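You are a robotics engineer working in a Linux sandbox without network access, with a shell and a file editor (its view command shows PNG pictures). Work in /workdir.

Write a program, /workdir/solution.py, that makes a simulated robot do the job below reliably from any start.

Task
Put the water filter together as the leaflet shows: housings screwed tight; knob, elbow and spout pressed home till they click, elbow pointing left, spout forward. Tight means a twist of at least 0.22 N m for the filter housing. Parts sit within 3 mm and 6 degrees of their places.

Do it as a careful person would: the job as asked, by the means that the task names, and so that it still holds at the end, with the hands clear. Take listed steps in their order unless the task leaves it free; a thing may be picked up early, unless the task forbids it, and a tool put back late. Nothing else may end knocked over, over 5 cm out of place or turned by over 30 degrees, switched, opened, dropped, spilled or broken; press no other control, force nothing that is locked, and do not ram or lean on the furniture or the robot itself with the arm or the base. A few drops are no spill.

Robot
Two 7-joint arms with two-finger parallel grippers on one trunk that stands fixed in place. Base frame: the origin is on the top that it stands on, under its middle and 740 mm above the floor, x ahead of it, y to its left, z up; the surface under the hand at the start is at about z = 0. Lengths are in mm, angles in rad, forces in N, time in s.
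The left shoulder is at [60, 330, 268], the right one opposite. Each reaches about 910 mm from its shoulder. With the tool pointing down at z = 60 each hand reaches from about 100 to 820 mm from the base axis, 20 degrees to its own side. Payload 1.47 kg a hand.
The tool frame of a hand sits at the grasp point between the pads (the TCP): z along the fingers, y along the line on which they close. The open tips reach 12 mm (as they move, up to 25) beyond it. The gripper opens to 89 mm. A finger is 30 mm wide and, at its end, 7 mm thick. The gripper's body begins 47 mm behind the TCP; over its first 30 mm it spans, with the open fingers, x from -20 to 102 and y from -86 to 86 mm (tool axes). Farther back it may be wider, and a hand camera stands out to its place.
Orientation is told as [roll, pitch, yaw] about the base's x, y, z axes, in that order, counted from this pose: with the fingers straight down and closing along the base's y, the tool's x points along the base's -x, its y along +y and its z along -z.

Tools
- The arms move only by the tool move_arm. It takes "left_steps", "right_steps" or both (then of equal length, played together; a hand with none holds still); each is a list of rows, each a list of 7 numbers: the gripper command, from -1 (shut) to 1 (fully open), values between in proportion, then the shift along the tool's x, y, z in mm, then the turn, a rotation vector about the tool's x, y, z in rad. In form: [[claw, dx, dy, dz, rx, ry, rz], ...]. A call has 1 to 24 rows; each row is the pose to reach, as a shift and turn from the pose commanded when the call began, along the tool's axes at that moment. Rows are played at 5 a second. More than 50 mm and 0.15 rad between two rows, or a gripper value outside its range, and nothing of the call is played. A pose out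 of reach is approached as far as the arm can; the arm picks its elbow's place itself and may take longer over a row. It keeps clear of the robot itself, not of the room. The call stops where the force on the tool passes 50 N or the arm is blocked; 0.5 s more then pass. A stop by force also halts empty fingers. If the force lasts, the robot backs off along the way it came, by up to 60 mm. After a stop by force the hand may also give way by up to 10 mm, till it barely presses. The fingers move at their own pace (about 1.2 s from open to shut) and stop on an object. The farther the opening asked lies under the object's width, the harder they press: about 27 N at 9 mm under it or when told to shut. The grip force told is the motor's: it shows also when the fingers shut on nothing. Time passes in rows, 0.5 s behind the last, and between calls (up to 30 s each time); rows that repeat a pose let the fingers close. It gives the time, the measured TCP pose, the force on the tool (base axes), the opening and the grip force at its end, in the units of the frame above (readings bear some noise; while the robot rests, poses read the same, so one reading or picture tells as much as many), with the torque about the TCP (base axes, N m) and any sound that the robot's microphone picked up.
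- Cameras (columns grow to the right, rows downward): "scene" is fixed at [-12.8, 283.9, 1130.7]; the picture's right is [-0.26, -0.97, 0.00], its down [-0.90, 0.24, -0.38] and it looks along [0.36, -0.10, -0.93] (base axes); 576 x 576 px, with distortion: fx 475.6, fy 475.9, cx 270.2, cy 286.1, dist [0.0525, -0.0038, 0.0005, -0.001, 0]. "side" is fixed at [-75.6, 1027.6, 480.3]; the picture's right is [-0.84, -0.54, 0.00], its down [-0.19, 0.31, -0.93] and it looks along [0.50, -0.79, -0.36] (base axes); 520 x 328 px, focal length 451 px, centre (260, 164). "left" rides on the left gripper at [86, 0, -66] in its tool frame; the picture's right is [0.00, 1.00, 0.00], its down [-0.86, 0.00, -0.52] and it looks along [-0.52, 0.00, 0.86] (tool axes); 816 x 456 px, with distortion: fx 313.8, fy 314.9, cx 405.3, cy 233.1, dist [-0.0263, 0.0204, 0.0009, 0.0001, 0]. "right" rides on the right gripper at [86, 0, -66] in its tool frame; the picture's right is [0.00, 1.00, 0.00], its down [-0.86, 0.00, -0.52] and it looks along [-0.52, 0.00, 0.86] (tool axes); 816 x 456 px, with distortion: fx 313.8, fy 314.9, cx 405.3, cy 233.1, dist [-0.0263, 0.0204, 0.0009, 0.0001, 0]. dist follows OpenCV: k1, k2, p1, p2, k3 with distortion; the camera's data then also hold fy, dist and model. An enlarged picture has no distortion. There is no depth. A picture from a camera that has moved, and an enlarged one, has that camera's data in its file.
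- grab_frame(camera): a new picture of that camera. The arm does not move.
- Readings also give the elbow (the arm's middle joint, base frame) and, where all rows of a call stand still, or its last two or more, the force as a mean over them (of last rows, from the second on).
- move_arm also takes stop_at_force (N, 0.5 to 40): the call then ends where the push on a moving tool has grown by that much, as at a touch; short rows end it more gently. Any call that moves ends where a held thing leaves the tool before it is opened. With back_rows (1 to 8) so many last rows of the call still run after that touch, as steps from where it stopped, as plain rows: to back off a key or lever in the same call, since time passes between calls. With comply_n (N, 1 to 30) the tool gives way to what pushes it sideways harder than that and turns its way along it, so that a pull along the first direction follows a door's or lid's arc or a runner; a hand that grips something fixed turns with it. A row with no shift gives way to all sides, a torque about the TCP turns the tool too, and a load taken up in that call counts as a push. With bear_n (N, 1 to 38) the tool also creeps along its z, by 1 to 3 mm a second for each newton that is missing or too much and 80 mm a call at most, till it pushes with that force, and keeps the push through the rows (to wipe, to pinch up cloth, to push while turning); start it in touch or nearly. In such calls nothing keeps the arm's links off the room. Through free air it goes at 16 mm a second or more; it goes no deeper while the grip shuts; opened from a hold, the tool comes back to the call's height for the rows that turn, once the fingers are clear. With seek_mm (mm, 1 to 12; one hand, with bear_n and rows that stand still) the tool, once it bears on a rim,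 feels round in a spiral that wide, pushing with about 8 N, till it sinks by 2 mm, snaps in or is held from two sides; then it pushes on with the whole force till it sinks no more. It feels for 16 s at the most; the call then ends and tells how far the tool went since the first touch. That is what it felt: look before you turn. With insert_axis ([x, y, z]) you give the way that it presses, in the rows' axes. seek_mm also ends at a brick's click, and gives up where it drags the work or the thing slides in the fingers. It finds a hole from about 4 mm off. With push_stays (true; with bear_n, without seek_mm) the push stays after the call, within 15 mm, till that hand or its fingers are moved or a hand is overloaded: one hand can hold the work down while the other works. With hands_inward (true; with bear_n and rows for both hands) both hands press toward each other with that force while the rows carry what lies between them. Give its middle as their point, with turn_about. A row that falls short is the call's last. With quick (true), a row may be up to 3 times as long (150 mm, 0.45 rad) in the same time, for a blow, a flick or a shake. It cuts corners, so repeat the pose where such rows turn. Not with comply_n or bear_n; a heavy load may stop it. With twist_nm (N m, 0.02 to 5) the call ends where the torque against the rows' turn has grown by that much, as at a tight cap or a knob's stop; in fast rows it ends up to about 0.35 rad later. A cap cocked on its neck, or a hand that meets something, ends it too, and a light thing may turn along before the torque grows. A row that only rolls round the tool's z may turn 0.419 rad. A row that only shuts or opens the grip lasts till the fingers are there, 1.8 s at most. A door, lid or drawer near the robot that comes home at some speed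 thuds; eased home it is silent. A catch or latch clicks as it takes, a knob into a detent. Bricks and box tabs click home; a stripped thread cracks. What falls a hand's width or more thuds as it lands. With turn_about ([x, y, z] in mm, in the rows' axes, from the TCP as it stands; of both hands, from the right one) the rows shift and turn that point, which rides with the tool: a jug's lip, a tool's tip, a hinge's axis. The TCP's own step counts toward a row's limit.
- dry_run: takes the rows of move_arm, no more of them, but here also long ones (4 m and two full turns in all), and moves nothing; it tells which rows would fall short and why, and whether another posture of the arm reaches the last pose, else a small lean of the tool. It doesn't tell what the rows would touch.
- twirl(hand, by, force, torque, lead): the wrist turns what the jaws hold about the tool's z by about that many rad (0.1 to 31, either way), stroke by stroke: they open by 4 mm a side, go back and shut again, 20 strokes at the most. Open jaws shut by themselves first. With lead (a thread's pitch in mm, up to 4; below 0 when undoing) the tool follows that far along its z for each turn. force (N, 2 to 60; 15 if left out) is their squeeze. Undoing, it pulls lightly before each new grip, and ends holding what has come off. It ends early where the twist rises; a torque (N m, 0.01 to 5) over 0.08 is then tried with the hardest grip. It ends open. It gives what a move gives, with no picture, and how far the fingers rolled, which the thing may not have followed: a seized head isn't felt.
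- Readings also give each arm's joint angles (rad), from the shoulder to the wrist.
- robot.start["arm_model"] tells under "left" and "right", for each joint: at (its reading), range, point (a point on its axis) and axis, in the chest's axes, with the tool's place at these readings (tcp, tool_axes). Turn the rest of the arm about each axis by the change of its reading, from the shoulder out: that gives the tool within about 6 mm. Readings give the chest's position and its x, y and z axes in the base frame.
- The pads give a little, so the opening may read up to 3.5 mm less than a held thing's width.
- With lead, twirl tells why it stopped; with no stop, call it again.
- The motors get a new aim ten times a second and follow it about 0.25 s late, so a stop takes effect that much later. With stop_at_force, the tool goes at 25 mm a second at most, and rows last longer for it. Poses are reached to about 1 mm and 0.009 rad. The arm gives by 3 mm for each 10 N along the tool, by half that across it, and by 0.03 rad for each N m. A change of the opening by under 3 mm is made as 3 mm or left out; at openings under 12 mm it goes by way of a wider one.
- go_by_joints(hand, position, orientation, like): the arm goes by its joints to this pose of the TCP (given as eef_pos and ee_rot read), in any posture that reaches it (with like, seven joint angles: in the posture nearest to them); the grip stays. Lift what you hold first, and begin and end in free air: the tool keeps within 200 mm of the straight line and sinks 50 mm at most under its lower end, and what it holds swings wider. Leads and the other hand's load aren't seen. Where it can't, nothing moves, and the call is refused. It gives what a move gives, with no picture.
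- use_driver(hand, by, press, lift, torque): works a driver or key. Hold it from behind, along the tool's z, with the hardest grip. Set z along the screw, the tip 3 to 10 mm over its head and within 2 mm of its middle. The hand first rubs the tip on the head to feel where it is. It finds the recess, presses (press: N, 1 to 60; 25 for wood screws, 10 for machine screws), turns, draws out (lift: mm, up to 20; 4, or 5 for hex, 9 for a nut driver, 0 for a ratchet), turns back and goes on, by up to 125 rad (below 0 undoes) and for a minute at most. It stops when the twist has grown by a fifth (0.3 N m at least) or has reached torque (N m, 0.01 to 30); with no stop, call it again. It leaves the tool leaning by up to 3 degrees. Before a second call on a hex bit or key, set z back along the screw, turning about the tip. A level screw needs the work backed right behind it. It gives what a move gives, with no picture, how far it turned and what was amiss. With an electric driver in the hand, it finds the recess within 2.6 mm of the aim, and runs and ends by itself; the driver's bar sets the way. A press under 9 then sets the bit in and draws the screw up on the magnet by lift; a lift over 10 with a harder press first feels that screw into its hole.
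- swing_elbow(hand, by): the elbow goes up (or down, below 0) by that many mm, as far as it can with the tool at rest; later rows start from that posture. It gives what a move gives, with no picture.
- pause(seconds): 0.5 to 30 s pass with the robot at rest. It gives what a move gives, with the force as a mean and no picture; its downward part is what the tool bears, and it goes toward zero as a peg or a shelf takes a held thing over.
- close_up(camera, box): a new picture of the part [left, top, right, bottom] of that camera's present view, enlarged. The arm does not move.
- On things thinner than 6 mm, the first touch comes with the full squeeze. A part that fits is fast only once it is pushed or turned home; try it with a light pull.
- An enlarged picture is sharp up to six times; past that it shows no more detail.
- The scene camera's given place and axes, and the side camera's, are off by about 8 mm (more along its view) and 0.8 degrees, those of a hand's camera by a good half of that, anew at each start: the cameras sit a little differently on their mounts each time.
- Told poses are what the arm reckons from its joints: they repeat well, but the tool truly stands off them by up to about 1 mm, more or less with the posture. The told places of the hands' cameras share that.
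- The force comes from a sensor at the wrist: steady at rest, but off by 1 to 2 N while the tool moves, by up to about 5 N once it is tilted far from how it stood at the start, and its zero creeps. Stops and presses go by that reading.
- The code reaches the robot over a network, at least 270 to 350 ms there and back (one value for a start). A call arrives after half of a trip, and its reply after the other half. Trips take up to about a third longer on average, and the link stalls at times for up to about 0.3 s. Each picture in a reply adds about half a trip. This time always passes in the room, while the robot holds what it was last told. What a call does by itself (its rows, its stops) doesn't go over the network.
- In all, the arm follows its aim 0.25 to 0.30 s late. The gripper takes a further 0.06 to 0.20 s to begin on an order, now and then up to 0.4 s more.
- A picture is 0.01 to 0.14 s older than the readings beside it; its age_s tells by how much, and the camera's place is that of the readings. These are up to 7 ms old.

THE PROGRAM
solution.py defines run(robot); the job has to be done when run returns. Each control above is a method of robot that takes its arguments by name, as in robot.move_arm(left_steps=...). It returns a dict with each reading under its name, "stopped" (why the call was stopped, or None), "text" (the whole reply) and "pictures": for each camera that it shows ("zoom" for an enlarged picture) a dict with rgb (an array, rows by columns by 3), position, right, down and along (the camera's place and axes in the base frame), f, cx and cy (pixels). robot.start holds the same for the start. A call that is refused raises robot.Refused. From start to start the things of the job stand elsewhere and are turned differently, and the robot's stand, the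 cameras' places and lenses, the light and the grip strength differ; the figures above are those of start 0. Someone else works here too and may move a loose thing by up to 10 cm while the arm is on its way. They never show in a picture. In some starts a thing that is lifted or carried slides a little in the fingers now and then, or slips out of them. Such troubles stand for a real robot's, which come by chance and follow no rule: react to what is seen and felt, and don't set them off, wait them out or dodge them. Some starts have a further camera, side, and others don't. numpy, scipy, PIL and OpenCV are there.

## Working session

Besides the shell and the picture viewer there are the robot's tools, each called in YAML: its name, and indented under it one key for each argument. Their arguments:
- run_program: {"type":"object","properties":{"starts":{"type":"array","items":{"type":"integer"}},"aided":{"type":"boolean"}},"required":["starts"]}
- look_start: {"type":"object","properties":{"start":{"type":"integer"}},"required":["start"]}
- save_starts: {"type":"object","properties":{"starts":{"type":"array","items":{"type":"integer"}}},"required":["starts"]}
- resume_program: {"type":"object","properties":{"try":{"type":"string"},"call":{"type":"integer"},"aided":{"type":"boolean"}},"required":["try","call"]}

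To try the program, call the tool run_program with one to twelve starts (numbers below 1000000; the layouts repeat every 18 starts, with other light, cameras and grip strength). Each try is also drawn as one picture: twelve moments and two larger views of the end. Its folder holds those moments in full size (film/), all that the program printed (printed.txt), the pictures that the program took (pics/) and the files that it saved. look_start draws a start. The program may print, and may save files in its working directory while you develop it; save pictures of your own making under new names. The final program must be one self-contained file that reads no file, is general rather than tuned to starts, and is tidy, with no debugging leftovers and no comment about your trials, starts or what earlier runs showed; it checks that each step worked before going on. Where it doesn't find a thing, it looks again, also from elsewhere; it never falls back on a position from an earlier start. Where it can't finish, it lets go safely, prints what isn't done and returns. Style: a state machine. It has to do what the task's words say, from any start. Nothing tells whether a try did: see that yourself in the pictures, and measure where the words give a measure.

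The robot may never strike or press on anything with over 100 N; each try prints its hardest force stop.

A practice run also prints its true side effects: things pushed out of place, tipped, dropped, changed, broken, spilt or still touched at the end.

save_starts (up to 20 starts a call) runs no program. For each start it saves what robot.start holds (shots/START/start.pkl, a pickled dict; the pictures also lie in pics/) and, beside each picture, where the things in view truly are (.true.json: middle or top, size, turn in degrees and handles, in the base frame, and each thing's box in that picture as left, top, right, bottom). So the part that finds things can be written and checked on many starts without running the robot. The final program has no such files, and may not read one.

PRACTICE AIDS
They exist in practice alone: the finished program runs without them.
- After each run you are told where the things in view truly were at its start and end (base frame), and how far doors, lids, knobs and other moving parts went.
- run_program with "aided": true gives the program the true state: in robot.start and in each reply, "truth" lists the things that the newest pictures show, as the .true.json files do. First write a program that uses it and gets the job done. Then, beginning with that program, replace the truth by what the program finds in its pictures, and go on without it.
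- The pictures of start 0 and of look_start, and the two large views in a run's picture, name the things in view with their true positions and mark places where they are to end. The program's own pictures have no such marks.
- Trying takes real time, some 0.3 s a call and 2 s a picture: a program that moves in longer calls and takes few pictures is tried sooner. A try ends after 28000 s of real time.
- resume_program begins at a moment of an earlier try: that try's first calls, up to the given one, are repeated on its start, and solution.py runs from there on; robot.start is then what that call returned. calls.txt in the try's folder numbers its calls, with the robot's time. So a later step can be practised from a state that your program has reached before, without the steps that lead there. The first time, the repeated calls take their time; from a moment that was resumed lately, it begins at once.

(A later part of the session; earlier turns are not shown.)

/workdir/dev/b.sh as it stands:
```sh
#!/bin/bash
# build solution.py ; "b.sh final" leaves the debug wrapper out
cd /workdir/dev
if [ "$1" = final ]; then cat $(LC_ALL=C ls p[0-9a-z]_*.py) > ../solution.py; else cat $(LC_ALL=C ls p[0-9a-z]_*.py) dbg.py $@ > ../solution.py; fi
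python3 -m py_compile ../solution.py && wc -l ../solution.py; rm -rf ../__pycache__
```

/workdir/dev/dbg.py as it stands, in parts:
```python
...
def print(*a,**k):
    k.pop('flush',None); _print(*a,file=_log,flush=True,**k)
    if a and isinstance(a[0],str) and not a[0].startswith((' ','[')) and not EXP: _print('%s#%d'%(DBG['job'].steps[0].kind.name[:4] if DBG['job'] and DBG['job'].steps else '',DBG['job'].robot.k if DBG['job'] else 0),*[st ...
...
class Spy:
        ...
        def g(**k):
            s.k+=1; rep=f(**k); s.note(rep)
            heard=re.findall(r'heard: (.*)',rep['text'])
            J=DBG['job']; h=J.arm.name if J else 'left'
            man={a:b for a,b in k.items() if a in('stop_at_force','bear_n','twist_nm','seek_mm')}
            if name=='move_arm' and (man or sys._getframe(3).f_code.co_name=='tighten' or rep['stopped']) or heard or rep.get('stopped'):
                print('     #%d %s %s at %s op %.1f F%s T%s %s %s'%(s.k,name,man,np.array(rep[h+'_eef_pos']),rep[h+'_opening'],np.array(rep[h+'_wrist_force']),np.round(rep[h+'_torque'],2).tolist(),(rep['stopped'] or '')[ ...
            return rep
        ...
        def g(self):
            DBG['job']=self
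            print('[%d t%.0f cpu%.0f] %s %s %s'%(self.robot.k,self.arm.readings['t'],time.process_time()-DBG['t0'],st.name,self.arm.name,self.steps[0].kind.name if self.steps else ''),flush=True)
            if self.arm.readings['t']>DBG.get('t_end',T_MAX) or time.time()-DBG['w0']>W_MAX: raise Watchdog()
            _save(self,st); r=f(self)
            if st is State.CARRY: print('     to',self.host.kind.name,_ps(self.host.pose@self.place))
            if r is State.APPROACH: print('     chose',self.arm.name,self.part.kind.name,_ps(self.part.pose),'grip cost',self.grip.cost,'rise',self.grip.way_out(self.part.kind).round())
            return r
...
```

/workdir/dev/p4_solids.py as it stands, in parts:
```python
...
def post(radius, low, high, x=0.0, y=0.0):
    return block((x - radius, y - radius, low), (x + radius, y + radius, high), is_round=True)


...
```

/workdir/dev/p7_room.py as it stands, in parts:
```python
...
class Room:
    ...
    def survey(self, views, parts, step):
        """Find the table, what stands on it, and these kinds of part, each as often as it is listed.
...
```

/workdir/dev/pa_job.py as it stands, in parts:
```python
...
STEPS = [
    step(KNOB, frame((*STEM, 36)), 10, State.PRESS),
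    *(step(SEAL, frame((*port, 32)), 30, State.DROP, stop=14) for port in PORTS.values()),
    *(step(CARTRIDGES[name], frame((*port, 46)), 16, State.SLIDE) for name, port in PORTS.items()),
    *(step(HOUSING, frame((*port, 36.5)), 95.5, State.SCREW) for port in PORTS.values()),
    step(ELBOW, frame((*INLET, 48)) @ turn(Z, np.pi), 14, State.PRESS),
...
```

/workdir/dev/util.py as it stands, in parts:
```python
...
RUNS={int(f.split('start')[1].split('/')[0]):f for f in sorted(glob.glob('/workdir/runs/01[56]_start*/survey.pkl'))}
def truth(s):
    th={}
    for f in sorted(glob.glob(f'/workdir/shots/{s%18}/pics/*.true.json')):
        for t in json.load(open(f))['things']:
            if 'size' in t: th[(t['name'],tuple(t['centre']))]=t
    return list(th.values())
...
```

```bash
cd /workdir/dev; sed -n 371,710p pa_job.py; cat dbg.py
```

```text
            views.append(self.look(arm))
        self.park(arm)
        return views

    def find_again(self, thing, view, spread, least=0.33):
        """Refine a thing's pose from a close view."""
        found = fit_middle(thing.kind, thing.pose, spread, [view.behind(self.room.covers(without=[thing]))])
        if found.merit < least:
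            self.room.mistrust(thing)
            self.trouble, thing.is_sure = thing.middle, False
            raise Setback(f"the {thing.kind.name} is not where it was")
        thing.pose = found.pose

    def find_host(self, way):
        """Look at what is to take the part; it may be off by this way."""
        host = self.host
        if host.kind is HOLDER:
            view = self.look(self.arm, box_corners(host.skin.min(0) - 15, host.skin.max(0) + 15))
            self.find_again(host, view, (way, way, 2, 0, 0, 0), least=0.2)
        elif host.kind is not FLOOR:
            host.pose = levelled(host.pose)
            self.find_again(host, self.look(self.arm), (way, way, 2, 0.01, 0.01, way / 200), least=0.3)

    def measure_hold(self):
        """See how the part sits in the fingers; it may have slid or swung between them."""
        kind, pinch, tool = self.part.kind, frame(self.grip.point), self.arm.pose
        start = tool @ self.held @ pinch
        view = self.arm.look(np.r_[apply(tool @ self.held, kind.skin), apply(raised(tool @ self.held, -12), kind.skin)])
        closing = tool[:3, 1]
        level = unit(np.cross(closing, Z))
        shape, axes = moved_shape(inverse(pinch), kind.shape), np.c_[level, closing, np.cross(level, closing)]
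        twist = 0 if kind.is_round else 0.08
        found = fit(shape, start, (4, 1.5, 6, 0.04, 0.1, twist), [view], axes)
        for drop in (0, 14) if found.merit < 0.55 else ():
            other = fit(shape, raised(start, -drop), (7, 1.5, 10, 0.04, 0.35, twist), [view], axes)
            found = other if other.merit > found.merit + 0.07 else found
        if found.merit > 0.15:
            self.held = inverse(tool) @ found.pose @ inverse(pinch)

    # ---- The states ----

    def on_calibrate(self):
        """Take both arms out of the way, and see how their cameras sit on the hands."""
        for arm in sorted(self.arms, key=lambda arm: -arm.pose[2, 3]):
            self.park(arm)
        for arm in self.arms:
            arm.set_opening(FULL_OPENING)
            views = []
            for station in STATIONS[-2:]:
                self.look_from(arm, *station)
                views += [arm.look(apply(arm.pose, box_corners((-16, 44 * side, -25), (16, 59 * side, 13))))
                          for side in (1, -1)]
            found = fit_mount(views, arm.opening)
            if found.merit > 0.5:
                arm.mount = found.pose
            self.park(arm)
        return State.SURVEY

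    def on_survey(self):
        """Look for the filter and the parts that it still lacks: where something went wrong, then all over."""
        parts = [goal.kind for goal in self.steps[self.held is not None:]]
        needed = {self.step.kind} if self.setbacks else set(parts)
        views = []
        for stations in ([], STATIONS, FURTHER_STATIONS):
            if stations:
                for arm in sorted(self.arms, key=lambda arm: arm is not self.arm):
                    views += self.look_over(arm, stations)
            elif self.trouble is not None:
                views += self.look_round(self.trouble, 270)
            if views:
                self.room.survey(views, parts, self.step)
                if self.is_base_known() and all(len(self.room.all(kind)) >= parts.count(kind) for kind in needed):
                    break
        self.trouble = None
        if not self.is_base_known():
            raise Setback("the base is not to be seen")
        return State.CARRY if self.held is not None else State.MAKE_ROOM

    def on_make_room(self):
        """Decide whether the base has to be slid a little, so that the hands have room and reach for every step."""
        base = self.room.base
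        if base.kind is not BASE or self.shift is not None:
            return State.INSPECT
        others = Solids(self.room.covers(without=[base]))
        shifts = [shift for shift in SHIFTS if not shift.any() or others.gap(base.skin + shift) > 5]
        has_room = functools.lru_cache(None)(lambda *shift: self.has_room(frame(shift) @ base.pose))
        shift = next((shift for reserve in (7, 0) for shift in shifts
                      if has_room(*shift) and has_room(*(shift + reserve * X))), SHIFTS[0])
        solids = self.room.solids(without=[base])
        if shift.any() and self.take_up((self.rate_pick(arm, grip, base, solids)[0], arm, grip, base, base.pose)
                                        for arm in self.arms for grip in GRIPS[BASE]):
            self.shift = shift
            return State.APPROACH
        return State.INSPECT

    def on_inspect(self):
        """Have a close look at the step's parts where it matters how they lie and that is not sure."""
        for part in self.room.all(self.step.kind):
            if not part.is_sure:
                views = self.look_round(part.middle, 170, box_corners(part.skin.min(0) - 30, part.skin.max(0) + 30))
                if views and not self.room.find_closely(part, views, self.step):
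                    self.trouble = part.middle
                    raise Setback(f"the {part.kind.name} is not where it was")
        return State.CHOOSE

    def on_choose(self):
        """Choose the part, the arm and the grip: straight to the seat if it can be, else to a better place first."""
        kind, base = self.step.kind, self.room.base
        parts, self.misfits = self.room.all(kind), 0
        for self.part in parts:
            if self.is_fastened() and self.is_placed(self.part.pose):
                self.room.things.remove(self.part)
                return self.next_step()
            if self.has_entered(self.part.pose):
                options = []
                for arm, grip in itertools.product(self.arms, GRIPS[kind]):
                    if grip.is_straight or kind is not HOUSING:
                        merit, place = self.best_destination(arm, grip, self.part, [(base, self.step)])[:2]
                        turned = inverse(self.step.places[0]) @ place
                        pose = self.seat @ turned if kind.is_round else self.part.pose.copy()
                        pose[:3, 3] = self.part.pose[:3, 3]
                        options.append((merit - 5 * self.failures[arm, grip], arm, grip, self.part, pose))
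                if self.take_up(options):
                    return State.APPROACH
        picks = [(*self.rate_pick(arm, grip, part, self.room.solids(without=[part])), arm, grip, part)
                 for part in parts for arm in self.arms for grip in GRIPS[kind]]
        picks = sorted((pick for pick in picks if pick[0] > -np.inf), key=lambda pick: -pick[0])
        destinations = {(part, arm): self.destinations(part, arm) for *_, arm, _, part in picks}
        for stage in range(4):
            choices, options = {key: next(lists, []) for key, lists in destinations.items()}, []
            for merit, pose, arm, grip, part in picks:
                if sum(option[0] > merit + AMPLE + 9 - grip.cost for option in options) < 3:
                    options.append((merit + self.best_destination(arm, grip, part, choices[part, arm])[0],
                                    arm, grip, part, pose))
            if self.take_up(options):
                return State.APPROACH
        self.trouble = parts[0].middle if parts else self.trouble
        raise Setback(f"there is no room to take the {kind.name}" if parts else f"no {kind.name} is to be seen")

    def on_approach(self):
        """Come down to the part in two stages, finding it anew at each."""
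        part, arm = self.part, self.arm
        twist = 0.15 if not part.kind.is_round or abs(part.pose[2, 2]) < 0.9 else 0.0
        self.trouble = part.middle
        self.travel(arm, self.grip.lookout(part.kind, part.pose))
        arm.set_opening(self.grip.width + SPARE)
        view = arm.look(box_corners(part.skin.min(0) - 15, part.skin.max(0) + 15))
        self.find_again(part, view, (10, 10, 3, 0.03, 0.03, twist))
        self.go(backed(part.pose @ self.grip.tool, self.grip.way_out(part.kind)))
        self.find_again(part, arm.look(part.skin), (4, 4, 3, 0.04, 0.04, twist / 2), least=0.28)
        return State.GRIP

    def on_grip(self):
        arm, part = self.arm, self.part
        goal = part.pose @ self.grip.tool
        self.go(backed(goal, self.grip.way_out(part.kind) - 6))
        if self.lower(goal, 6, 4):
            if distance(arm.pose, goal) > 4:
                raise Setback(f"the fingers met something on the way to the {part.kind.name}")
            self.go(raised(arm.aim, 0.5))
        arm.set_opening(0)
        self.held = inverse(self.grip.tool)
        self.check_hold()
        if part is self.room.base:
            return State.DRAG
        self.room.things.remove(part)
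        if self.has_entered(part.pose):
            self.host, self.goal = self.room.base, self.step
            self.place = max(self.step.places, key=lambda place: (self.host.pose @ place)[:3, 0] @ part.pose[:3, 0])
            if not part.kind.is_round:
                self.go(self.over_place(self.height_left()), step=2)
            return self.step.fasten
        self.go(raised(arm.aim, 20), step=8)
        self.go(raised(arm.aim, 35))
        return State.CARRY

    def on_drag(self):
        self.go(frame(self.shift) @ self.arm.aim, step=3)
        self.let_go()
        self.go(raised(self.arm.aim, 50))
        self.host = self.room.base
        self.host.pose = frame(self.shift) @ self.host.pose
        self.find_host(12)
        return State.INSPECT

    def on_carry(self):
        """Bring the part over its seat; one that has twice failed to go in is put down, to be taken anew."""
        self.carry(itertools.islice(self.destinations(self.part, self.arm), int(self.misfits >= 2), None))
        return State.ALIGN

    def on_align(self):
        """Find the host and the part in the fingers, from high up and again just over the place."""
        for way, height in ((12, 12), (3, 4)):
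            self.find_host(way)
            self.measure_hold()
            self.go(self.over_place(self.goal.entry + height))
        return self.goal.fasten

    def on_press(self):
        """Press the knob, elbow or spout home till it clicks: in the fingers or, if it slips in them, from above."""
        kind = self.part.kind
        self.insert(3)
        if self.push_home(17, 3) or self.push_home(24, 1):
            return State.RELEASE
        if kind is not SPOUT:
            self.poise_over(self.seat[:3, 3] + (kind.skin[:, 2].max() + 2) * Z)
            self.push_home(32, 11)
            self.go(raised(self.arm.aim, 10))
        return State.RELEASE

    def on_drop(self):
        """Let the seal fall round the boss, then push it down with a finger on either side."""
        self.misfits += 1
        self.lower(self.over_place(self.goal.stop), 4, 2)
        if self.height_left() > self.goal.stop + 8:
            raise Setback("the seal does not come down to the boss")
        astride = frame((self.host.pose @ self.place)[:3, :3] @ -self.grip.point * (1, 1, 0)) @ self.over_place(6.5)
        self.held = None
        self.arm.set_opening(15)
        self.go(raised(self.arm.aim, 26))
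        self.go(raised(astride, 32))
        self.arm.set_opening(52)
        self.lower(astride, 14, 2.5)
        if self.arm.aim[2, 3] > astride[2, 3] + 4:
            raise Setback("the seal does not go down round the boss")
        return State.RELEASE

    def on_slide(self):
        """Lower a cartridge down its spigot, or a part into a holder, till it stands."""
        self.insert(2)
        if not self.lower(raised(self.arm.aim, -10), 4, 1.2):
            raise Setback(f"the {self.part.kind.name} met nothing to stand on")
        return State.RELEASE

    def on_screw(self):
        """Set the housing on its thread, turn it down stroke by stroke, then tighten it in small steps."""
        arm = self.arm
        self.insert(9)
        self.lower(raised(arm.aim, -8), 4, 1.2)
        if not self.grip.is_straight:
            self.part.pose = arm.pose @ self.held
            self.room.things.append(self.part)
            self.let_go()
            return State.CHOOSE
        start = frame((arm.pose @ self.held)[:3, 3], levelled(self.host.pose @ self.place)[:3, :3]) @ self.grip.tool
        self.held, turned = inverse(self.grip.tool), 0.0
        while turned < 22:
            arm.set_opening(self.grip.width + 10)
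            arm.go(raised(start, -self.LEAD * min(turned, 13)))
            zero = arm.read("torque")[2]
            arm.set_opening(0)
            self.check_hold()
            before = arm.pose
            stopped = arm.play([(0, 0, self.LEAD * angle, 0, 0, angle) for angle in np.linspace(0, STROKE, 9)[1:]],
                               bear_n=4, twist_nm=0.1)
            stroke = rotvec(inverse(before) @ arm.pose)[2]
            turned += stroke
            if stopped and stroke < STROKE - 0.3:
                self.is_tight = self.tighten(zero)
                if self.is_tight:
                    return State.RELEASE
                turned += 0.35
        raise Setback("the housing does not get tight")

    def on_set_down(self):
        if not self.lower(self.over_place(-8), 4, 1.5):
            raise Setback(f"the {self.part.kind.name} met nothing to stand on")
        return State.RELEASE

    def on_release(self):
        self.let_go()
        self.part.pose, self.part.is_sure = self.host.pose @ self.place, True
        self.room.things.append(self.part)
        self.go(raised(self.arm.aim, 35))
        if self.goal is self.step:
            return State.VERIFY
        self.setbacks += 1
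        return State.CHOOSE if self.setbacks <= self.MOST_SETBACKS else State.GIVE_UP

    def on_verify(self):
        """See that the part sits in its place; one that does but is still loose is taken again."""
        part = self.part
        view = self.arm.look(box_corners(part.skin.min(0) - 10, part.skin.max(0) + 10))
        self.find_again(part, view, (3, 3, 5, 0.08, 0.08, 0.15 * (not part.kind.is_round)), least=0.25)
        if not self.is_placed(part.pose) or not self.is_fastened():
            self.trouble = part.middle
            raise Setback(f"the {part.kind.name} is not home")
        self.room.things.remove(part)
        return self.next_step()

    def next_step(self):
        base = self.room.base
        base.kind = self.room.assembly = with_part(base.kind, self.steps.pop(0))
        self.setbacks, self.trouble, self.is_tight = 0, None, False
        self.sounds.clear()
        self.failures.clear()
        return State.INSPECT if self.steps else State.PARK

    def on_recover(self):
        """Get the hand clear; try again with a part that is still well held, else look at things anew."""
        arm = self.arm
        if self.setbacks > self.MOST_SETBACKS:
            return State.GIVE_UP
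        if self.held is not None:
            pose = arm.pose @ self.held
            if self.has_lost_part() or self.part is self.room.base or self.has_entered(pose):
                self.trouble = pose[:3, 3] * (1, 1, 0) + 20 * Z
                self.let_go()
        elif self.part and self.grip and distance(arm.pose, self.part.pose @ self.grip.tool) < 40:
            self.let_go()
        if arm.pose[2, 3] < 240:
            arm.go(raised(arm.aim, 40))
        return State.CARRY if self.held is not None and self.is_base_known() else State.SURVEY

    def on_give_up(self):
        """Put down what is held."""
        print("Not done:", ", ".join(goal.kind.name for goal in self.steps))
        if self.held is not None:
            if not self.has_lost_part() and not self.has_entered(self.arm.pose @ self.held):
                with contextlib.suppress(Setback, self.robot.Refused):
                    self.carry(choice for choice in self.destinations(self.part, self.arm)
                               if choice and choice[0][0].kind is FLOOR)
                self.arm.go(raised(self.arm.aim, -self.arm.aim[2, 3]), step=4, stop_at_force=4)
            self.let_go()
        return State.PARK

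    def on_park(self):
        for arm in self.arms:
            self.park(arm)
        return State.DONE


def run(robot):
    Job(robot).run()

# ===== DEBUG =====
import pickle,time,sys,traceback
np.set_printoptions(precision=1,suppress=True,linewidth=200)
DBG=dict(n=0,job=None,t0=time.process_time(),truth={},w0=time.time())
T_MAX=2300; W_MAX=65*60
class Watchdog(BaseException): pass
_print=print; _log=open('log.txt','w')
def print(*a,**k):
    k.pop('flush',None); _print(*a,file=_log,flush=True,**k)
    if a and isinstance(a[0],str) and not a[0].startswith((' ','[')) and not EXP: _print('%s#%d'%(DBG['job'].steps[0].kind.name[:4] if DBG['job'] and DBG['job'].steps else '',DBG['job'].robot.k if DBG['job'] else 0),*[str(x)[:90] for x in a])
import io,base64,zlib,os
os.makedirs('ck',exist_ok=True)
def _names():
    N={k:v for k,v in globals().items() if isinstance(v,Kind)}
    N.update({'c'+k:v for k,v in CARTRIDGES.items()}); N.update({'step%d'%i:v for i,v in enumerate(STEPS)})
    return N
class _P(pickle.Pickler):
    def persistent_id(s,o):
        if isinstance(o,Spy): return 'robot'
        if isinstance(o,Kind) or any(o is g for g in STEPS):
            for k,v in _names().items():
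                if v is o: return k
            return 'asm%d'%(len(STEPS)-len(DBG['job'].steps))
        if isinstance(o,View): return 'none'
        if isinstance(o,np.ndarray) and o.ndim==3 and o.dtype==np.uint8: return 'img%d,%d'%o.shape[:2]
class _U(pickle.Unpickler):
    def find_class(s,m,n): return globals()[n] if n in globals() and isinstance(globals()[n],type) and not m.startswith(('numpy','builtins')) else super().find_class(m,n)
    def persistent_load(s,k):
        if k=='robot': return s.robot
        if k=='none': return None
        if k.startswith('img'): return np.zeros((*map(int,k[3:].split(',')),3),np.uint8)
        if k.startswith('asm'):
            if not hasattr(s,'asm'): s.asm=functools.reduce(with_part,STEPS[:int(k[3:])],BASE)
            return s.asm
        return _names()[k]
import types
_m=types.ModuleType('solmod'); sys.modules['solmod']=_m
for _k,_v in list(globals().items()):
    if isinstance(_v,type) and _v.__module__==__name__: _v.__module__='solmod'; setattr(_m,_k,_v)
def _save(job,st):
    try:
        b=io.BytesIO(); _P(b).dump((job,st.name)); open('ck/%d_%s.pkl'%(job.robot.k,st.name),'wb').write(zlib.compress(b.getvalue()))
    except Exception as e: print('     ck failed',e)
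def _load(data,robot):
    u=_U(io.BytesIO(zlib.decompress(data))); u.robot=robot; return u.load()
def _overlay(v,items):
    im=np.ascontiguousarray(v.rgb[:,:,::-1]).copy()
    for shape,pose in items:
        for e in edges_of(shape,pose,[v],np.eye(3)):
            off,con=e.nearest(1.)
            for p,o,c,s in zip(e.pixels,off,con,e.scale):
                cv2.circle(im,tuple(int(x) for x in p*16),16,(0,255,0) if c>.5 and abs(o)<max(1.1,.5*s) else (0,0,255),-1,cv2.LINE_AA,4)
    return im
def _ps(p): return '%s %s'%(p[:3,3],np.degrees(Rotation.from_matrix(p[:3,:3]).as_euler('xyz')))
def _vd(v): return dict(jpg=cv2.imencode('.jpg',v.rgb,[cv2.IMWRITE_JPEG_QUALITY,97,cv2.IMWRITE_JPEG_SAMPLING_FACTOR,cv2.IMWRITE_JPEG_SAMPLING_FACTOR_444])[1],pose=v.pose,f=v.focal[0],fy=v.focal[1],cx=v.centre[0],cy=v.centre[1],dist=v.lens,covers=[dict(c.__dict__) for c in v.covers])
_fit=fit
def fit(shape,start,spread,views,*a,**k):
    r=_fit(shape,start,spread,views,*a,**k)
    who=sys._getframe(1).f_code.co_name
    if who=='fit_middle': who=sys._getframe(2).f_code.co_name
    if k.get('grain',.3)<.35 and not DBG.get('quiet'):
        DBG['n']+=1; n=DBG['n']; d=inverse(start)@r.pose
        print('     fit %d %s m%.2f n%d moved %s %s -> %s'%(n,who,r.merit,r.count,r.pose[:3,3]-start[:3,3],np.degrees(start[:3,:3]@rotvec(d)),_ps(r.pose)))
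        if who!='fit_mount':
            pickle.dump(dict(views=[_vd(v) for v in views],start=start,spread=spread,pose=r.pose,tool=DBG['job'].arm.pose,opening=DBG['job'].arm.opening),open('ck/f%03d.pk'%n,'wb'))
            cv2.imwrite('f%03d.jpg'%n,_overlay(views[-1],[(shape,r.pose)]),[cv2.IMWRITE_JPEG_QUALITY,85])
    return r
_survey=Room.survey
def _s(self,views,parts,step):
    DBG['s']=DBG.get('s',0)+1
    pickle.dump([_vd(v) for v in views],open('survey%d.pkl'%DBG['s'],'wb'))
    import fcntl; lk=open('/tmp/survey_lock%d'%(os.getpid()%3),'w'); fcntl.flock(lk,fcntl.LOCK_EX)
    before=list(self.things); _survey(self,views,parts,step); lk.close()
    print('     survey',DBG['s'],len(views),'views')
    for t in self.things:
        if t in before: continue
        q=_near(t); print('     found %s %s %s %s'%(t.kind.name,_ps(t.pose),t.is_sure,q.replace('true','T')))
Room.survey=_s
_fc=Room.find_closely
def _f(self,part,views,step):
    DBG['n']+=1; n=DBG['n']; pickle.dump(dict(views=[_vd(v) for v in views],start=part.pose,kind=part.kind.name),open('ck/f%03d.pk'%n,'wb'))
    r=_fc(self,part,views,step); t=self.things[-1] if r else part
    print('     closely',n,part.kind.name,r,_ps(part.pose),'->',_ps(t.pose),_near(t))
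    cv2.imwrite('f%03d.jpg'%n,np.hstack([_overlay(v.behind(self.covers(without=[t])),[(t.kind.shape,t.pose)])[:456] for v in views]))
    return r
Room.find_closely=_f
def _near(t):
    c=[(np.linalg.norm(t.middle-q['centre']),q) for q in DBG['truth'].values() if q['name'].endswith(t.kind.name)]
    if not c: return ''
    q=min(c,key=lambda x:x[0])[1]
    return 'true %s'%np.array(q['centre'])
class Spy:
    def __init__(s,r): s.r=r; s.start=r.start; s.Refused=r.Refused; s.note(r.start); s.k=0
    def note(s,rep):
        for q in rep.get('truth') or []:
            if 'centre' in q:
                for key in [k for k in DBG['truth'] if k[0]==q['name'] and np.linalg.norm(np.subtract(k[1],q['centre']))<12]: del DBG['truth'][key]
                DBG['truth'][q['name'],tuple(q['centre'])]=q
    def __getattr__(s,name):
        f=getattr(s.r,name)
        def g(**k):
            s.k+=1; rep=f(**k); s.note(rep)
            heard=re.findall(r'heard: (.*)',rep['text'])
            J=DBG['job']; h=J.arm.name if J else 'left'
            man={a:b for a,b in k.items() if a in('stop_at_force','bear_n','twist_nm','seek_mm')}
            if name=='move_arm' and (man or sys._getframe(3).f_code.co_name=='tighten' or rep['stopped']) or heard or rep.get('stopped'):
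                print('     #%d %s %s at %s op %.1f F%s T%s %s %s'%(s.k,name,man,np.array(rep[h+'_eef_pos']),rep[h+'_opening'],np.array(rep[h+'_wrist_force']),np.round(rep[h+'_torque'],2).tolist(),(rep['stopped'] or '')[:70],heard or ''))
            return rep
        return g
for _s_ in State:
    def _w(st):
        name='on_'+st.name.lower()
        if not hasattr(Job,name): return
        f=getattr(Job,name)
        def g(self):
            DBG['job']=self
            print('[%d t%.0f cpu%.0f] %s %s %s'%(self.robot.k,self.arm.readings['t'],time.process_time()-DBG['t0'],st.name,self.arm.name,self.steps[0].kind.name if self.steps else ''),flush=True)
            if self.arm.readings['t']>DBG.get('t_end',T_MAX) or time.time()-DBG['w0']>W_MAX: raise Watchdog()
            _save(self,st); r=f(self)
            if st is State.CARRY: print('     to',self.host.kind.name,_ps(self.host.pose@self.place))
            if r is State.APPROACH: print('     chose',self.arm.name,self.part.kind.name,_ps(self.part.pose),'grip cost',self.grip.cost,'rise',self.grip.way_out(self.part.kind).round())
            return r
        setattr(Job,name,g)
    _w(_s_)
CK=None; EXP=None
def run(robot):
    try: _run(robot)
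    except Watchdog: print('WATCHDOG')
    import resource; print('     rss',resource.getrusage(0).ru_maxrss//1000)
def _run(robot):
    spy=Spy(robot)
    if CK is None: return Job(spy).run()
    spy.k=CK[0]; job,st=_load(base64.b64decode(CK[1]),spy); DBG['job']=job
    job.arm.readings.update({k:v for k,v in robot.start.items() if k!='pictures'})
    for a in job.arms: a.aim=a.pose
    if EXP: return EXP(job)
    job.run(State[st])
def snap(job,name,around=None):
    v=job.arm.look(around); cv2.imwrite('%s.jpg'%name,v.rgb[:,:,::-1]); return v
def show(job,tag=''):
    a=job.arm; print(tag,'at',a.pose[:3,3],'op',a.opening,'gf',a.read('gripper_force'),'F',a.read('wrist_force'),'T',a.read('torque').round(2).tolist(),job.sounds)
```

```bash
cd /workdir/dev; cat util.py k.sh t13.py lg.sh ck.sh sh.py; ls ../runs/023_start0 | head -30; ls ../runs
```

```text
import pickle,glob,json,sys,os,time
np.set_printoptions(precision=2,suppress=True,linewidth=170)
CA_=Rotation.from_matrix(np.array([[0,1,0],[-.8562,0,-.5167],[-.5167,0,.8562]]).T).as_matrix()
def mount_(m): return frame([86.5,0,-66.8],CA_)@frame(m[:3],Rotation.from_rotvec(m[3:]).as_matrix())
MR=np.array([-0.71,-0.6,-6.1,-5.8e-3,-.85e-3,2.44e-3]); ML=np.array([-4.4,3.7,3.0,4.6e-3,-6e-3,-.7e-3])
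def oldview(f,m):
    d=pickle.load(open(f,'rb')); v=View(d['pic'],frame(*d['pose'])@mount_(m)); v.d=d; return v
def overlay(v,items,scale=1):
    im=np.ascontiguousarray(cv2.resize(v.rgb,None,fx=scale,fy=scale)[:,:,::-1])
    for shape,pose in items:
        for e in edges_of(shape,pose,[v],np.eye(3)):
            off,con=e.nearest(1.)
            for p,o,c,s in zip(e.pixels,off,con,e.scale):
                cv2.circle(im,tuple(int(x) for x in ((p+.5)*scale-.5)*16),16,(0,255,0) if c>.5 and abs(o)<max(1.1,.5*s) else (0,0,255),-1,cv2.LINE_AA,4)
    return im
def sheet(ims,cols,w,out='/workdir/pics/a.png'):
    ims=[cv2.resize(i,(w,int(i.shape[0]*w/i.shape[1])),interpolation=cv2.INTER_AREA) for i in ims]
    H=max(i.shape[0] for i in ims); ims=[cv2.copyMakeBorder(i,0,H-i.shape[0],0,0,0) for i in ims]
    while len(ims)%cols: ims.append(ims[0]*0)
    cv2.imwrite(out,np.vstack([np.hstack(ims[i:i+cols]) for i in range(0,len(ims),cols)]))
RUNS={int(f.split('start')[1].split('/')[0]):f for f in sorted(glob.glob('/workdir/runs/01[56]_start*/survey.pkl'))}
def truth(s):
    th={}
    for f in sorted(glob.glob(f'/workdir/shots/{s%18}/pics/*.true.json')):
        for t in json.load(open(f))['things']:
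            if 'size' in t: th[(t['name'],tuple(t['centre']))]=t
    return list(th.values())
def mview(d,pose):
    v=View(dict(d),pose); v.d=d; return v
def residuals(shape,pose,views,reach=1.,names=None):
    for i,(c,f) in enumerate(shape):
        E=edges_of([(c,f)],pose,views,np.eye(3))
        if not E: print(i,c,'none'); continue
        o,k=(np.concatenate(x) for x in zip(*[(lambda r:(r[0]/e.scale,r[1]))(e.nearest(reach)) for e in E]))
        g=k>.5
        print(i,c,len(o),'found %.2f'%g.mean(),'off %.2f +- %.2f'%(np.median(o[g]),1.48*np.median(abs(o[g]-np.median(o[g])))) if g.any() else '')
def survey(s):
    M=pickle.load(open('/workdir/dev/mounts.pkl','rb')); V=[]
    for d in pickle.load(open(RUNS[s],'rb')):
        if d['zoom']: continue
        v=mview(d,d['pose']@M[s,d['hand']]); v.covers=[Solids(moved(d['pose'],finger_solids(d['opening'])))]; V.append(v)
    return V
def view9(f,h='right'):
    M=pickle.load(open('/workdir/dev/mounts.pkl','rb')); d=pickle.load(open(f,'rb')); v=View(d['pic'],frame(*d['pose'])@M[9,h]); v.d=d; v.tool=frame(*d['pose'])
    v.covers=[Solids(moved(v.tool,finger_solids(d.get('opening') or 89)))]; return v
def pp(r): return '%s rot %s sup %.2f n %d'%(r.pose[:3,3],np.degrees(Rotation.from_matrix(r.pose[:3,:3]).as_euler('xyz')),r.support,r.count)
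def tune(make,par,jobs,steps=(1.,.5,.25),sig=.2):
    def score(p,refit=True):
        sh=make(*p); s=0
        for j in jobs:
            r=fit(sh,j[1],j[2],[j[0]],grain=.35)
            E=edges_of(sh,r.pose,[j[0]],np.eye(3)); o,k=(np.concatenate(x) for x in zip(*[(lambda r:(r[0]/e.scale,r[1]))(e.nearest(1.)) for e in E]))
            s+=np.mean(np.clip(k,0,1)*np.exp(-(o/sig)**2))
        return s/len(jobs)
    par=list(par); best=score(par)
    for st in steps:
        for i in range(len(par)):
            for sg in (1,-1):
                while True:
                    q=list(par); q[i]+=sg*st; s=score(q)
                    if s>best+1e-3: best,par=s,q
                    else: break
    print(par,best); return par
class Fake: Refused=KeyError
def ck(run,name):
    import io,zlib
    src=open('/workdir/dev/dbg.py').read(); exec(src[src.index('def _names'):src.index('import types')],globals())
    u=_U(io.BytesIO(zlib.decompress(open(glob.glob(f'/workdir/runs/{run}/ck/{name}*')[0],'rb').read()))); u.robot=Fake()
    return u.load()[0]
def views_of(f):
    V=[]
    for d in pickle.load(open(f,'rb')) if isinstance(f,str) else f:
        if 'jpg' in d: d['rgb']=cv2.imdecode(d['jpg'],1)
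        v=View(d,d['pose'])
        for c in d['covers']: s=Solids.__new__(Solids); s.__dict__.update(c); v.covers.append(s)
        V.append(v)
    return V
def fitdata(run,n):
    d=pickle.load(open(f'/workdir/runs/{run}/ck/f{n:03d}.pk','rb')); d['views']=views_of(d['views']); return d
from scipy.optimize import least_squares
def fits(run):
    st=None;out=[]
    for l in open(f'/workdir/runs/{run}/log.txt'):
        if l.startswith('['): w=l.split(); st=(w[3],w[4],w[5] if len(w)>5 else '',int(w[0][1:]))
        m=re.match(r'\s+fit (\d+) (\w+) m(\S+)',l)
        if m: out.append((int(m[1]),m[2],float(m[3]),*st))
    return out
def tune2(make,par,jobs,steps=(1.,.5,.25),sig=.35,names=None):
    def one(sh,j):
        E=edges_of(sh,j[1],j[0],np.eye(3))
        if not E: return 0
        o,k=(np.concatenate(x) for x in zip(*[(lambda r:(r[0]/e.scale,r[1]))(e.nearest(1.)) for e in E]))
        return np.mean(np.clip(k,0,1)*np.exp(-(o/sig)**2))
    def refit(sh):
        for j in jobs: j[1]=fit(sh,j[3],j[2],j[0],grain=.35).pose
    def score(p): sh=make(*p); return np.mean([one(sh,j) for j in jobs])
    par=list(par); jobs=[[*j,j[1]] for j in jobs]
    for st in steps:
        refit(make(*par)); best=score(par); print(np.round(par,2),'%.3f'%best)
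        for i in range(len(par)):
            for sg in (1,-1):
                while True:
                    q=list(par); q[i]+=sg*st; s=score(q)
                    if s>best+5e-4: best,par=s,q
                    else: break
    refit(make(*par)); print(np.round(par,2),'%.3f'%score(par)); sh=make(*par)
    R=[fit(sh,j[1],(4,4,5,.03,.03,.0),j[0]) for j in jobs]
    print(' merit',[round(r.merit,2) for r in R]); print(' dz',[round(r.pose[2,3]-j[3][2,3],1) for r,j in zip(R,jobs)])
    return par
def jobs_for(word,z_of,runs=('023_start0','023_start5'),states=('APPROACH','VERIFY')):
    J=[]
    for run in runs:
        F=fits(run)
        for i,f in enumerate(F):
            if f[5]==word and f[3] in states and f[1]=='find_again' and f[2]>.25 and (i+1==len(F) or F[i+1][6]!=f[6]):
                d=fitdata(run,f[0]); P=d['pose'].copy(); z=z_of(P)
                if z is None: continue
                if P[2,2]>.9: P=raised(levelled(P),z)
                else:
                    mid=apply(P,(0,0,52)); P=frame((*mid[:2],z))@turn(Z,np.arctan2(P[1,2],P[0,2]))@turn(Y,np.pi/2)@frame((0,0,-52))
                J.append([d['views'],P,(8,8,.6,.004,.004,.03*(P[2,2]<.9))])
    return J
#!/bin/bash
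# run an offline test with all final pieces
export OMP_NUM_THREADS=1 OPENBLAS_NUM_THREADS=1; ulimit -v 2500000
cd /workdir/dev; t=$1; shift; cat $(LC_ALL=C ls p[0-9a-z]_*.py) util.py $t > /tmp/k_$$.py; timeout 500 python3 -u /tmp/k_$$.py "$@"; rm /tmp/k_$$.py
import resource
J=ck('023_start0','1844_SURVEY'); R=J.room
V=views_of('/workdir/runs/023_start0/survey15.pkl'); print(len(V),resource.getrusage(0).ru_maxrss/1e3)
b=R.base
W=[v.behind(R.covers(without=[b])) for v in V]
for name,sh,vs in (('asm',b.kind.shape,W),('asm hid',b.kind.shape,[v.behind(b.solids) for v in W]),('base hid',BASE.shape,[v.behind(b.solids) for v in W])):
    print(name,pp(fit(sh,b.pose,(6,6,1,.003,.003,.04),vs,grain=.9)))
t=time.time(); R.survey(V,[SPOUT],J.step); print(time.time()-t,resource.getrusage(0).ru_maxrss/1e3,[(t.kind.name,t.pose[:3,3]) for t in R.things])
#!/bin/bash
# condensed log: lg.sh run [from-regex]
sed -n "/${2:-.}/,\$p" /workdir/runs/$1/log.txt | sed -E 's/ +/ /g; s/stopped in row ([0-9]+) \([a-z]+ hand\): the force on the tool changed.*muc/TOUCH\1/; s/move_arm //; s/\[ /[/g; s/stop_at_force/saf/' | cut -c1-170
#!/bin/bash
# ck.sh run call_STATE [experiment.py] : build solution.py that resumes from a checkpoint
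cd /workdir/dev; f=$(ls ../runs/$1/ck/$2*.pkl | head -1); echo $f
echo "CK=(${2%%_*},'$(base64 -w0 $f)')" > /tmp/ck_data.py; ./b.sh /tmp/ck_data.py $3
import sys,cv2,numpy as np,glob
# sh.py run cols width ids...
d=sys.argv[1]; cols=int(sys.argv[2]); w=int(sys.argv[3]); ims=[]
for a in sys.argv[4:]:
    f=f'/workdir/runs/{d}/f{int(a):03d}.jpg' if a.isdigit() else glob.glob(f'/workdir/runs/{d}/{a}')[0]
    i=cv2.imread(f); i=cv2.resize(i,(w,int(i.shape[0]*w/i.shape[1])),interpolation=cv2.INTER_AREA); cv2.putText(i,a[-20:],(4,16),0,.5,(0,255,255),1); ims.append(i)
H=max(i.shape[0] for i in ims); ims=[cv2.copyMakeBorder(i,0,H-i.shape[0],0,0,0) for i in ims]
while len(ims)%cols: ims.append(ims[0]*0)
cv2.imwrite('/workdir/pics/a.png',np.vstack([np.hstack(ims[i:i+cols]) for i in range(0,len(ims),cols)]))
calls.txt
ck
f003.jpg
f004.jpg
f005.jpg
f006.jpg
f007.jpg
f008.jpg
f009.jpg
f010.jpg
f011.jpg
f012.jpg
f013.jpg
f014.jpg
f015.jpg
f016.jpg
f017.jpg
f018.jpg
f019.jpg
f020.jpg
f021.jpg
f022.jpg
f023.jpg
f024.jpg
f025.jpg
f026.jpg
f027.jpg
f028.jpg
f029.jpg
f030.jpg
002_start0
003_start0
004_start9
005_start9
006_start9
007_start9
008_start9
009_start9
010_start9
011_start9
012_start9
013_start9
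014_start9
015_start0
015_start1
015_start6
016_start10
016_start11
016_start13
016_start15
016_start16
016_start17
016_start2
016_start3
016_start5
016_start7
016_start8
016_start9
017_start5
017_start8
017_start9
018_start5
018_start8
019_start8
020_start8
021_start8
022_start8
023_start0
023_start5
```

```bash
cd /workdir/dev; cat > t17.py <<'E'
import resource
def newroom():
    return Room([post(70,0,330,60,y) for y in (330,-330)]+[post(60,z-60,z+60,x,y) for x,y,z in ((-13,284,1130),)])
for s in map(int,sys.argv[1:]):
    V=survey(s) if s in RUNS else None
    if not V: continue
    R=newroom(); t=time.process_time(); R.survey(V,[g.kind for g in STEPS],STEPS[0])
    T=truth(s); out=[]
    for th in R.things:
        c=[(np.linalg.norm(th.middle-q['centre'])) for q in T if q['name'].endswith(th.kind.name)]
        out.append('%s%s:%s'%(th.kind.name[:4],'' if th.is_sure else '?','%.0f'%min(c) if c else '-'))
    print(s,len(V),'t%.0f'%(time.process_time()-t),'rss',resource.getrusage(0).ru_maxrss//1000,' '.join(out))
E
(./k.sh t17.py 0 1 2 3 5 6 7 &  ./k.sh t17.py 8 9 10 11 13 15 16 17; wait)
```

```text
0 8 t21 rss 236 wall:- leaf:13 base:2 tray:2 tray:4 seal:3 seal:2 seal:2 hous?:4 hous:1 hous?:1 sedi:2 mine:2 knob?:3 carb:1 spou:1 hold:- hold:- elbo:1
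8 8 t21 rss 235 wall:- leaf:12 base:2 tray:5 tray:2 seal:3 seal:3 seal:3 hous?:5 hous:2 hous?:3 sedi:2 mine:3 knob?:1 carb:3 spou:2 hold:- hold:- elbo:1
9 8 t20 rss 240 wall:- leaf:12 base:1 tray:2 tray:4 seal:3 seal:2 seal:1 hous:2 hous:2 hous?:3 sedi:1 mine:1 knob?:2 carb:2 spou:2 hold:- hold:- elbo:1
1 8 t23 rss 240 wall:- leaf:13 base:2 tray:684 tray:3 seal:1 seal:2 seal:2 hous:2 hous:2 hous?:4 sedi:2 mine:1 knob?:1 carb:1 spou:2 hold:- hold:- elbo?:2
2 8 t22 rss 241 wall:- leaf:- base:1 tray:4 tray:1 seal:1 seal:1 seal:2 hous:1 hous?:3 hous?:5 sedi:1 mine:1 knob?:1 carb:2 spou:2 hold:- hold:- elbo:1
10 8 t26 rss 240 wall:- leaf:13 base:1 tray:2 tray:625 seal:2 seal:2 seal:1 hous:3 hous?:5 hous?:3 sedi:1 mine:1 knob?:11 carb:2 spou:1 hold:- hold:- elbo:2
3 8 t21 rss 241 wall:- leaf:13 base:2 tray:5 tray:3 seal:3 seal:2 seal:3 hous?:5 hous?:5 hous?:2 sedi:1 mine:2 knob?:3 carb:3 spou:1 hold:- hold:- elbo:1
11 8 t32 rss 240 wall:- leaf:12 base:1 tray:3 tray:609 seal:3 seal:2 seal:2 hous:3 hous:3 hous?:7 sedi:2 mine:3 knob?:2 carb:3 spou:3 hold:- hold:- elbo?:3
5 8 t25 rss 242 wall:- leaf:12 base:1 tray:2 tray:617 seal:1 seal:1 seal:2 hous?:3 hous:4 hous?:3 sedi:1 mine:1 knob?:3 carb:2 spou:3 hold:- hold:- elbo?:248
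13 8 t21 rss 240 wall:- leaf:12 base:1 tray:1 tray:4 seal:1 seal:1 seal:2 hous:3 hous:2 hous?:1 sedi:1 mine:1 knob?:2 carb:1 spou:2 hold:- hold:- elbo:2
6 8 t20 rss 243 wall:- leaf:12 base:1 tray:2 tray:4 seal:2 seal:1 seal:2 hous?:3 hous:3 hous:1 sedi:1 mine:2 knob?:3 carb:2 spou:2 hold:- hold:- elbo:2
15 8 t21 rss 242 wall:- leaf:12 base:1 tray:595 tray:1 seal:1 seal:1 seal:2 hous:2 hous:2 hous?:2 sedi:1 mine:2 knob?:1 carb:2 spou:1 hold:- hold:- elbo:1
7 8 t22 rss 243 wall:- leaf:12 base:1 tray:2 tray:4 seal:2 seal:2 seal:3 hous?:4 hous:3 hous?:2 sedi:1 mine:1 knob?:2 carb:1 spou:3 hold:- hold:- elbo:1
16 8 t23 rss 243 wall:- leaf:- base:2 tray:1 tray:4 seal:2 seal:1 seal:1 hous?:4 hous?:5 hous?:1 sedi:1 mine:0 knob?:2 carb:1 spou:3 hold:- hold:- elbo:1
17 8 t22 rss 243 wall:- leaf:12 base:2 tray:1 tray:4 seal:2 seal:2 seal:3 hous?:3 hous?:3 hous?:2 sedi:2 mine:2 knob?:1 carb:1 spou:3 hold:- hold:- elbo:3
```

```bash
cd /workdir/dev; sed -i 's/W_MAX=65\*60/W_MAX=80*60/' dbg.py; ./b.sh; free -m; df -h /workdir | tail -1
```

```text
2113 ../solution.py
               total        used        free      shared  buff/cache   available
Mem:            3984         353        3284          13         576        3631
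Swap:              0           0           0
/dev/vda        252G  3.3G   78G   4% /
```

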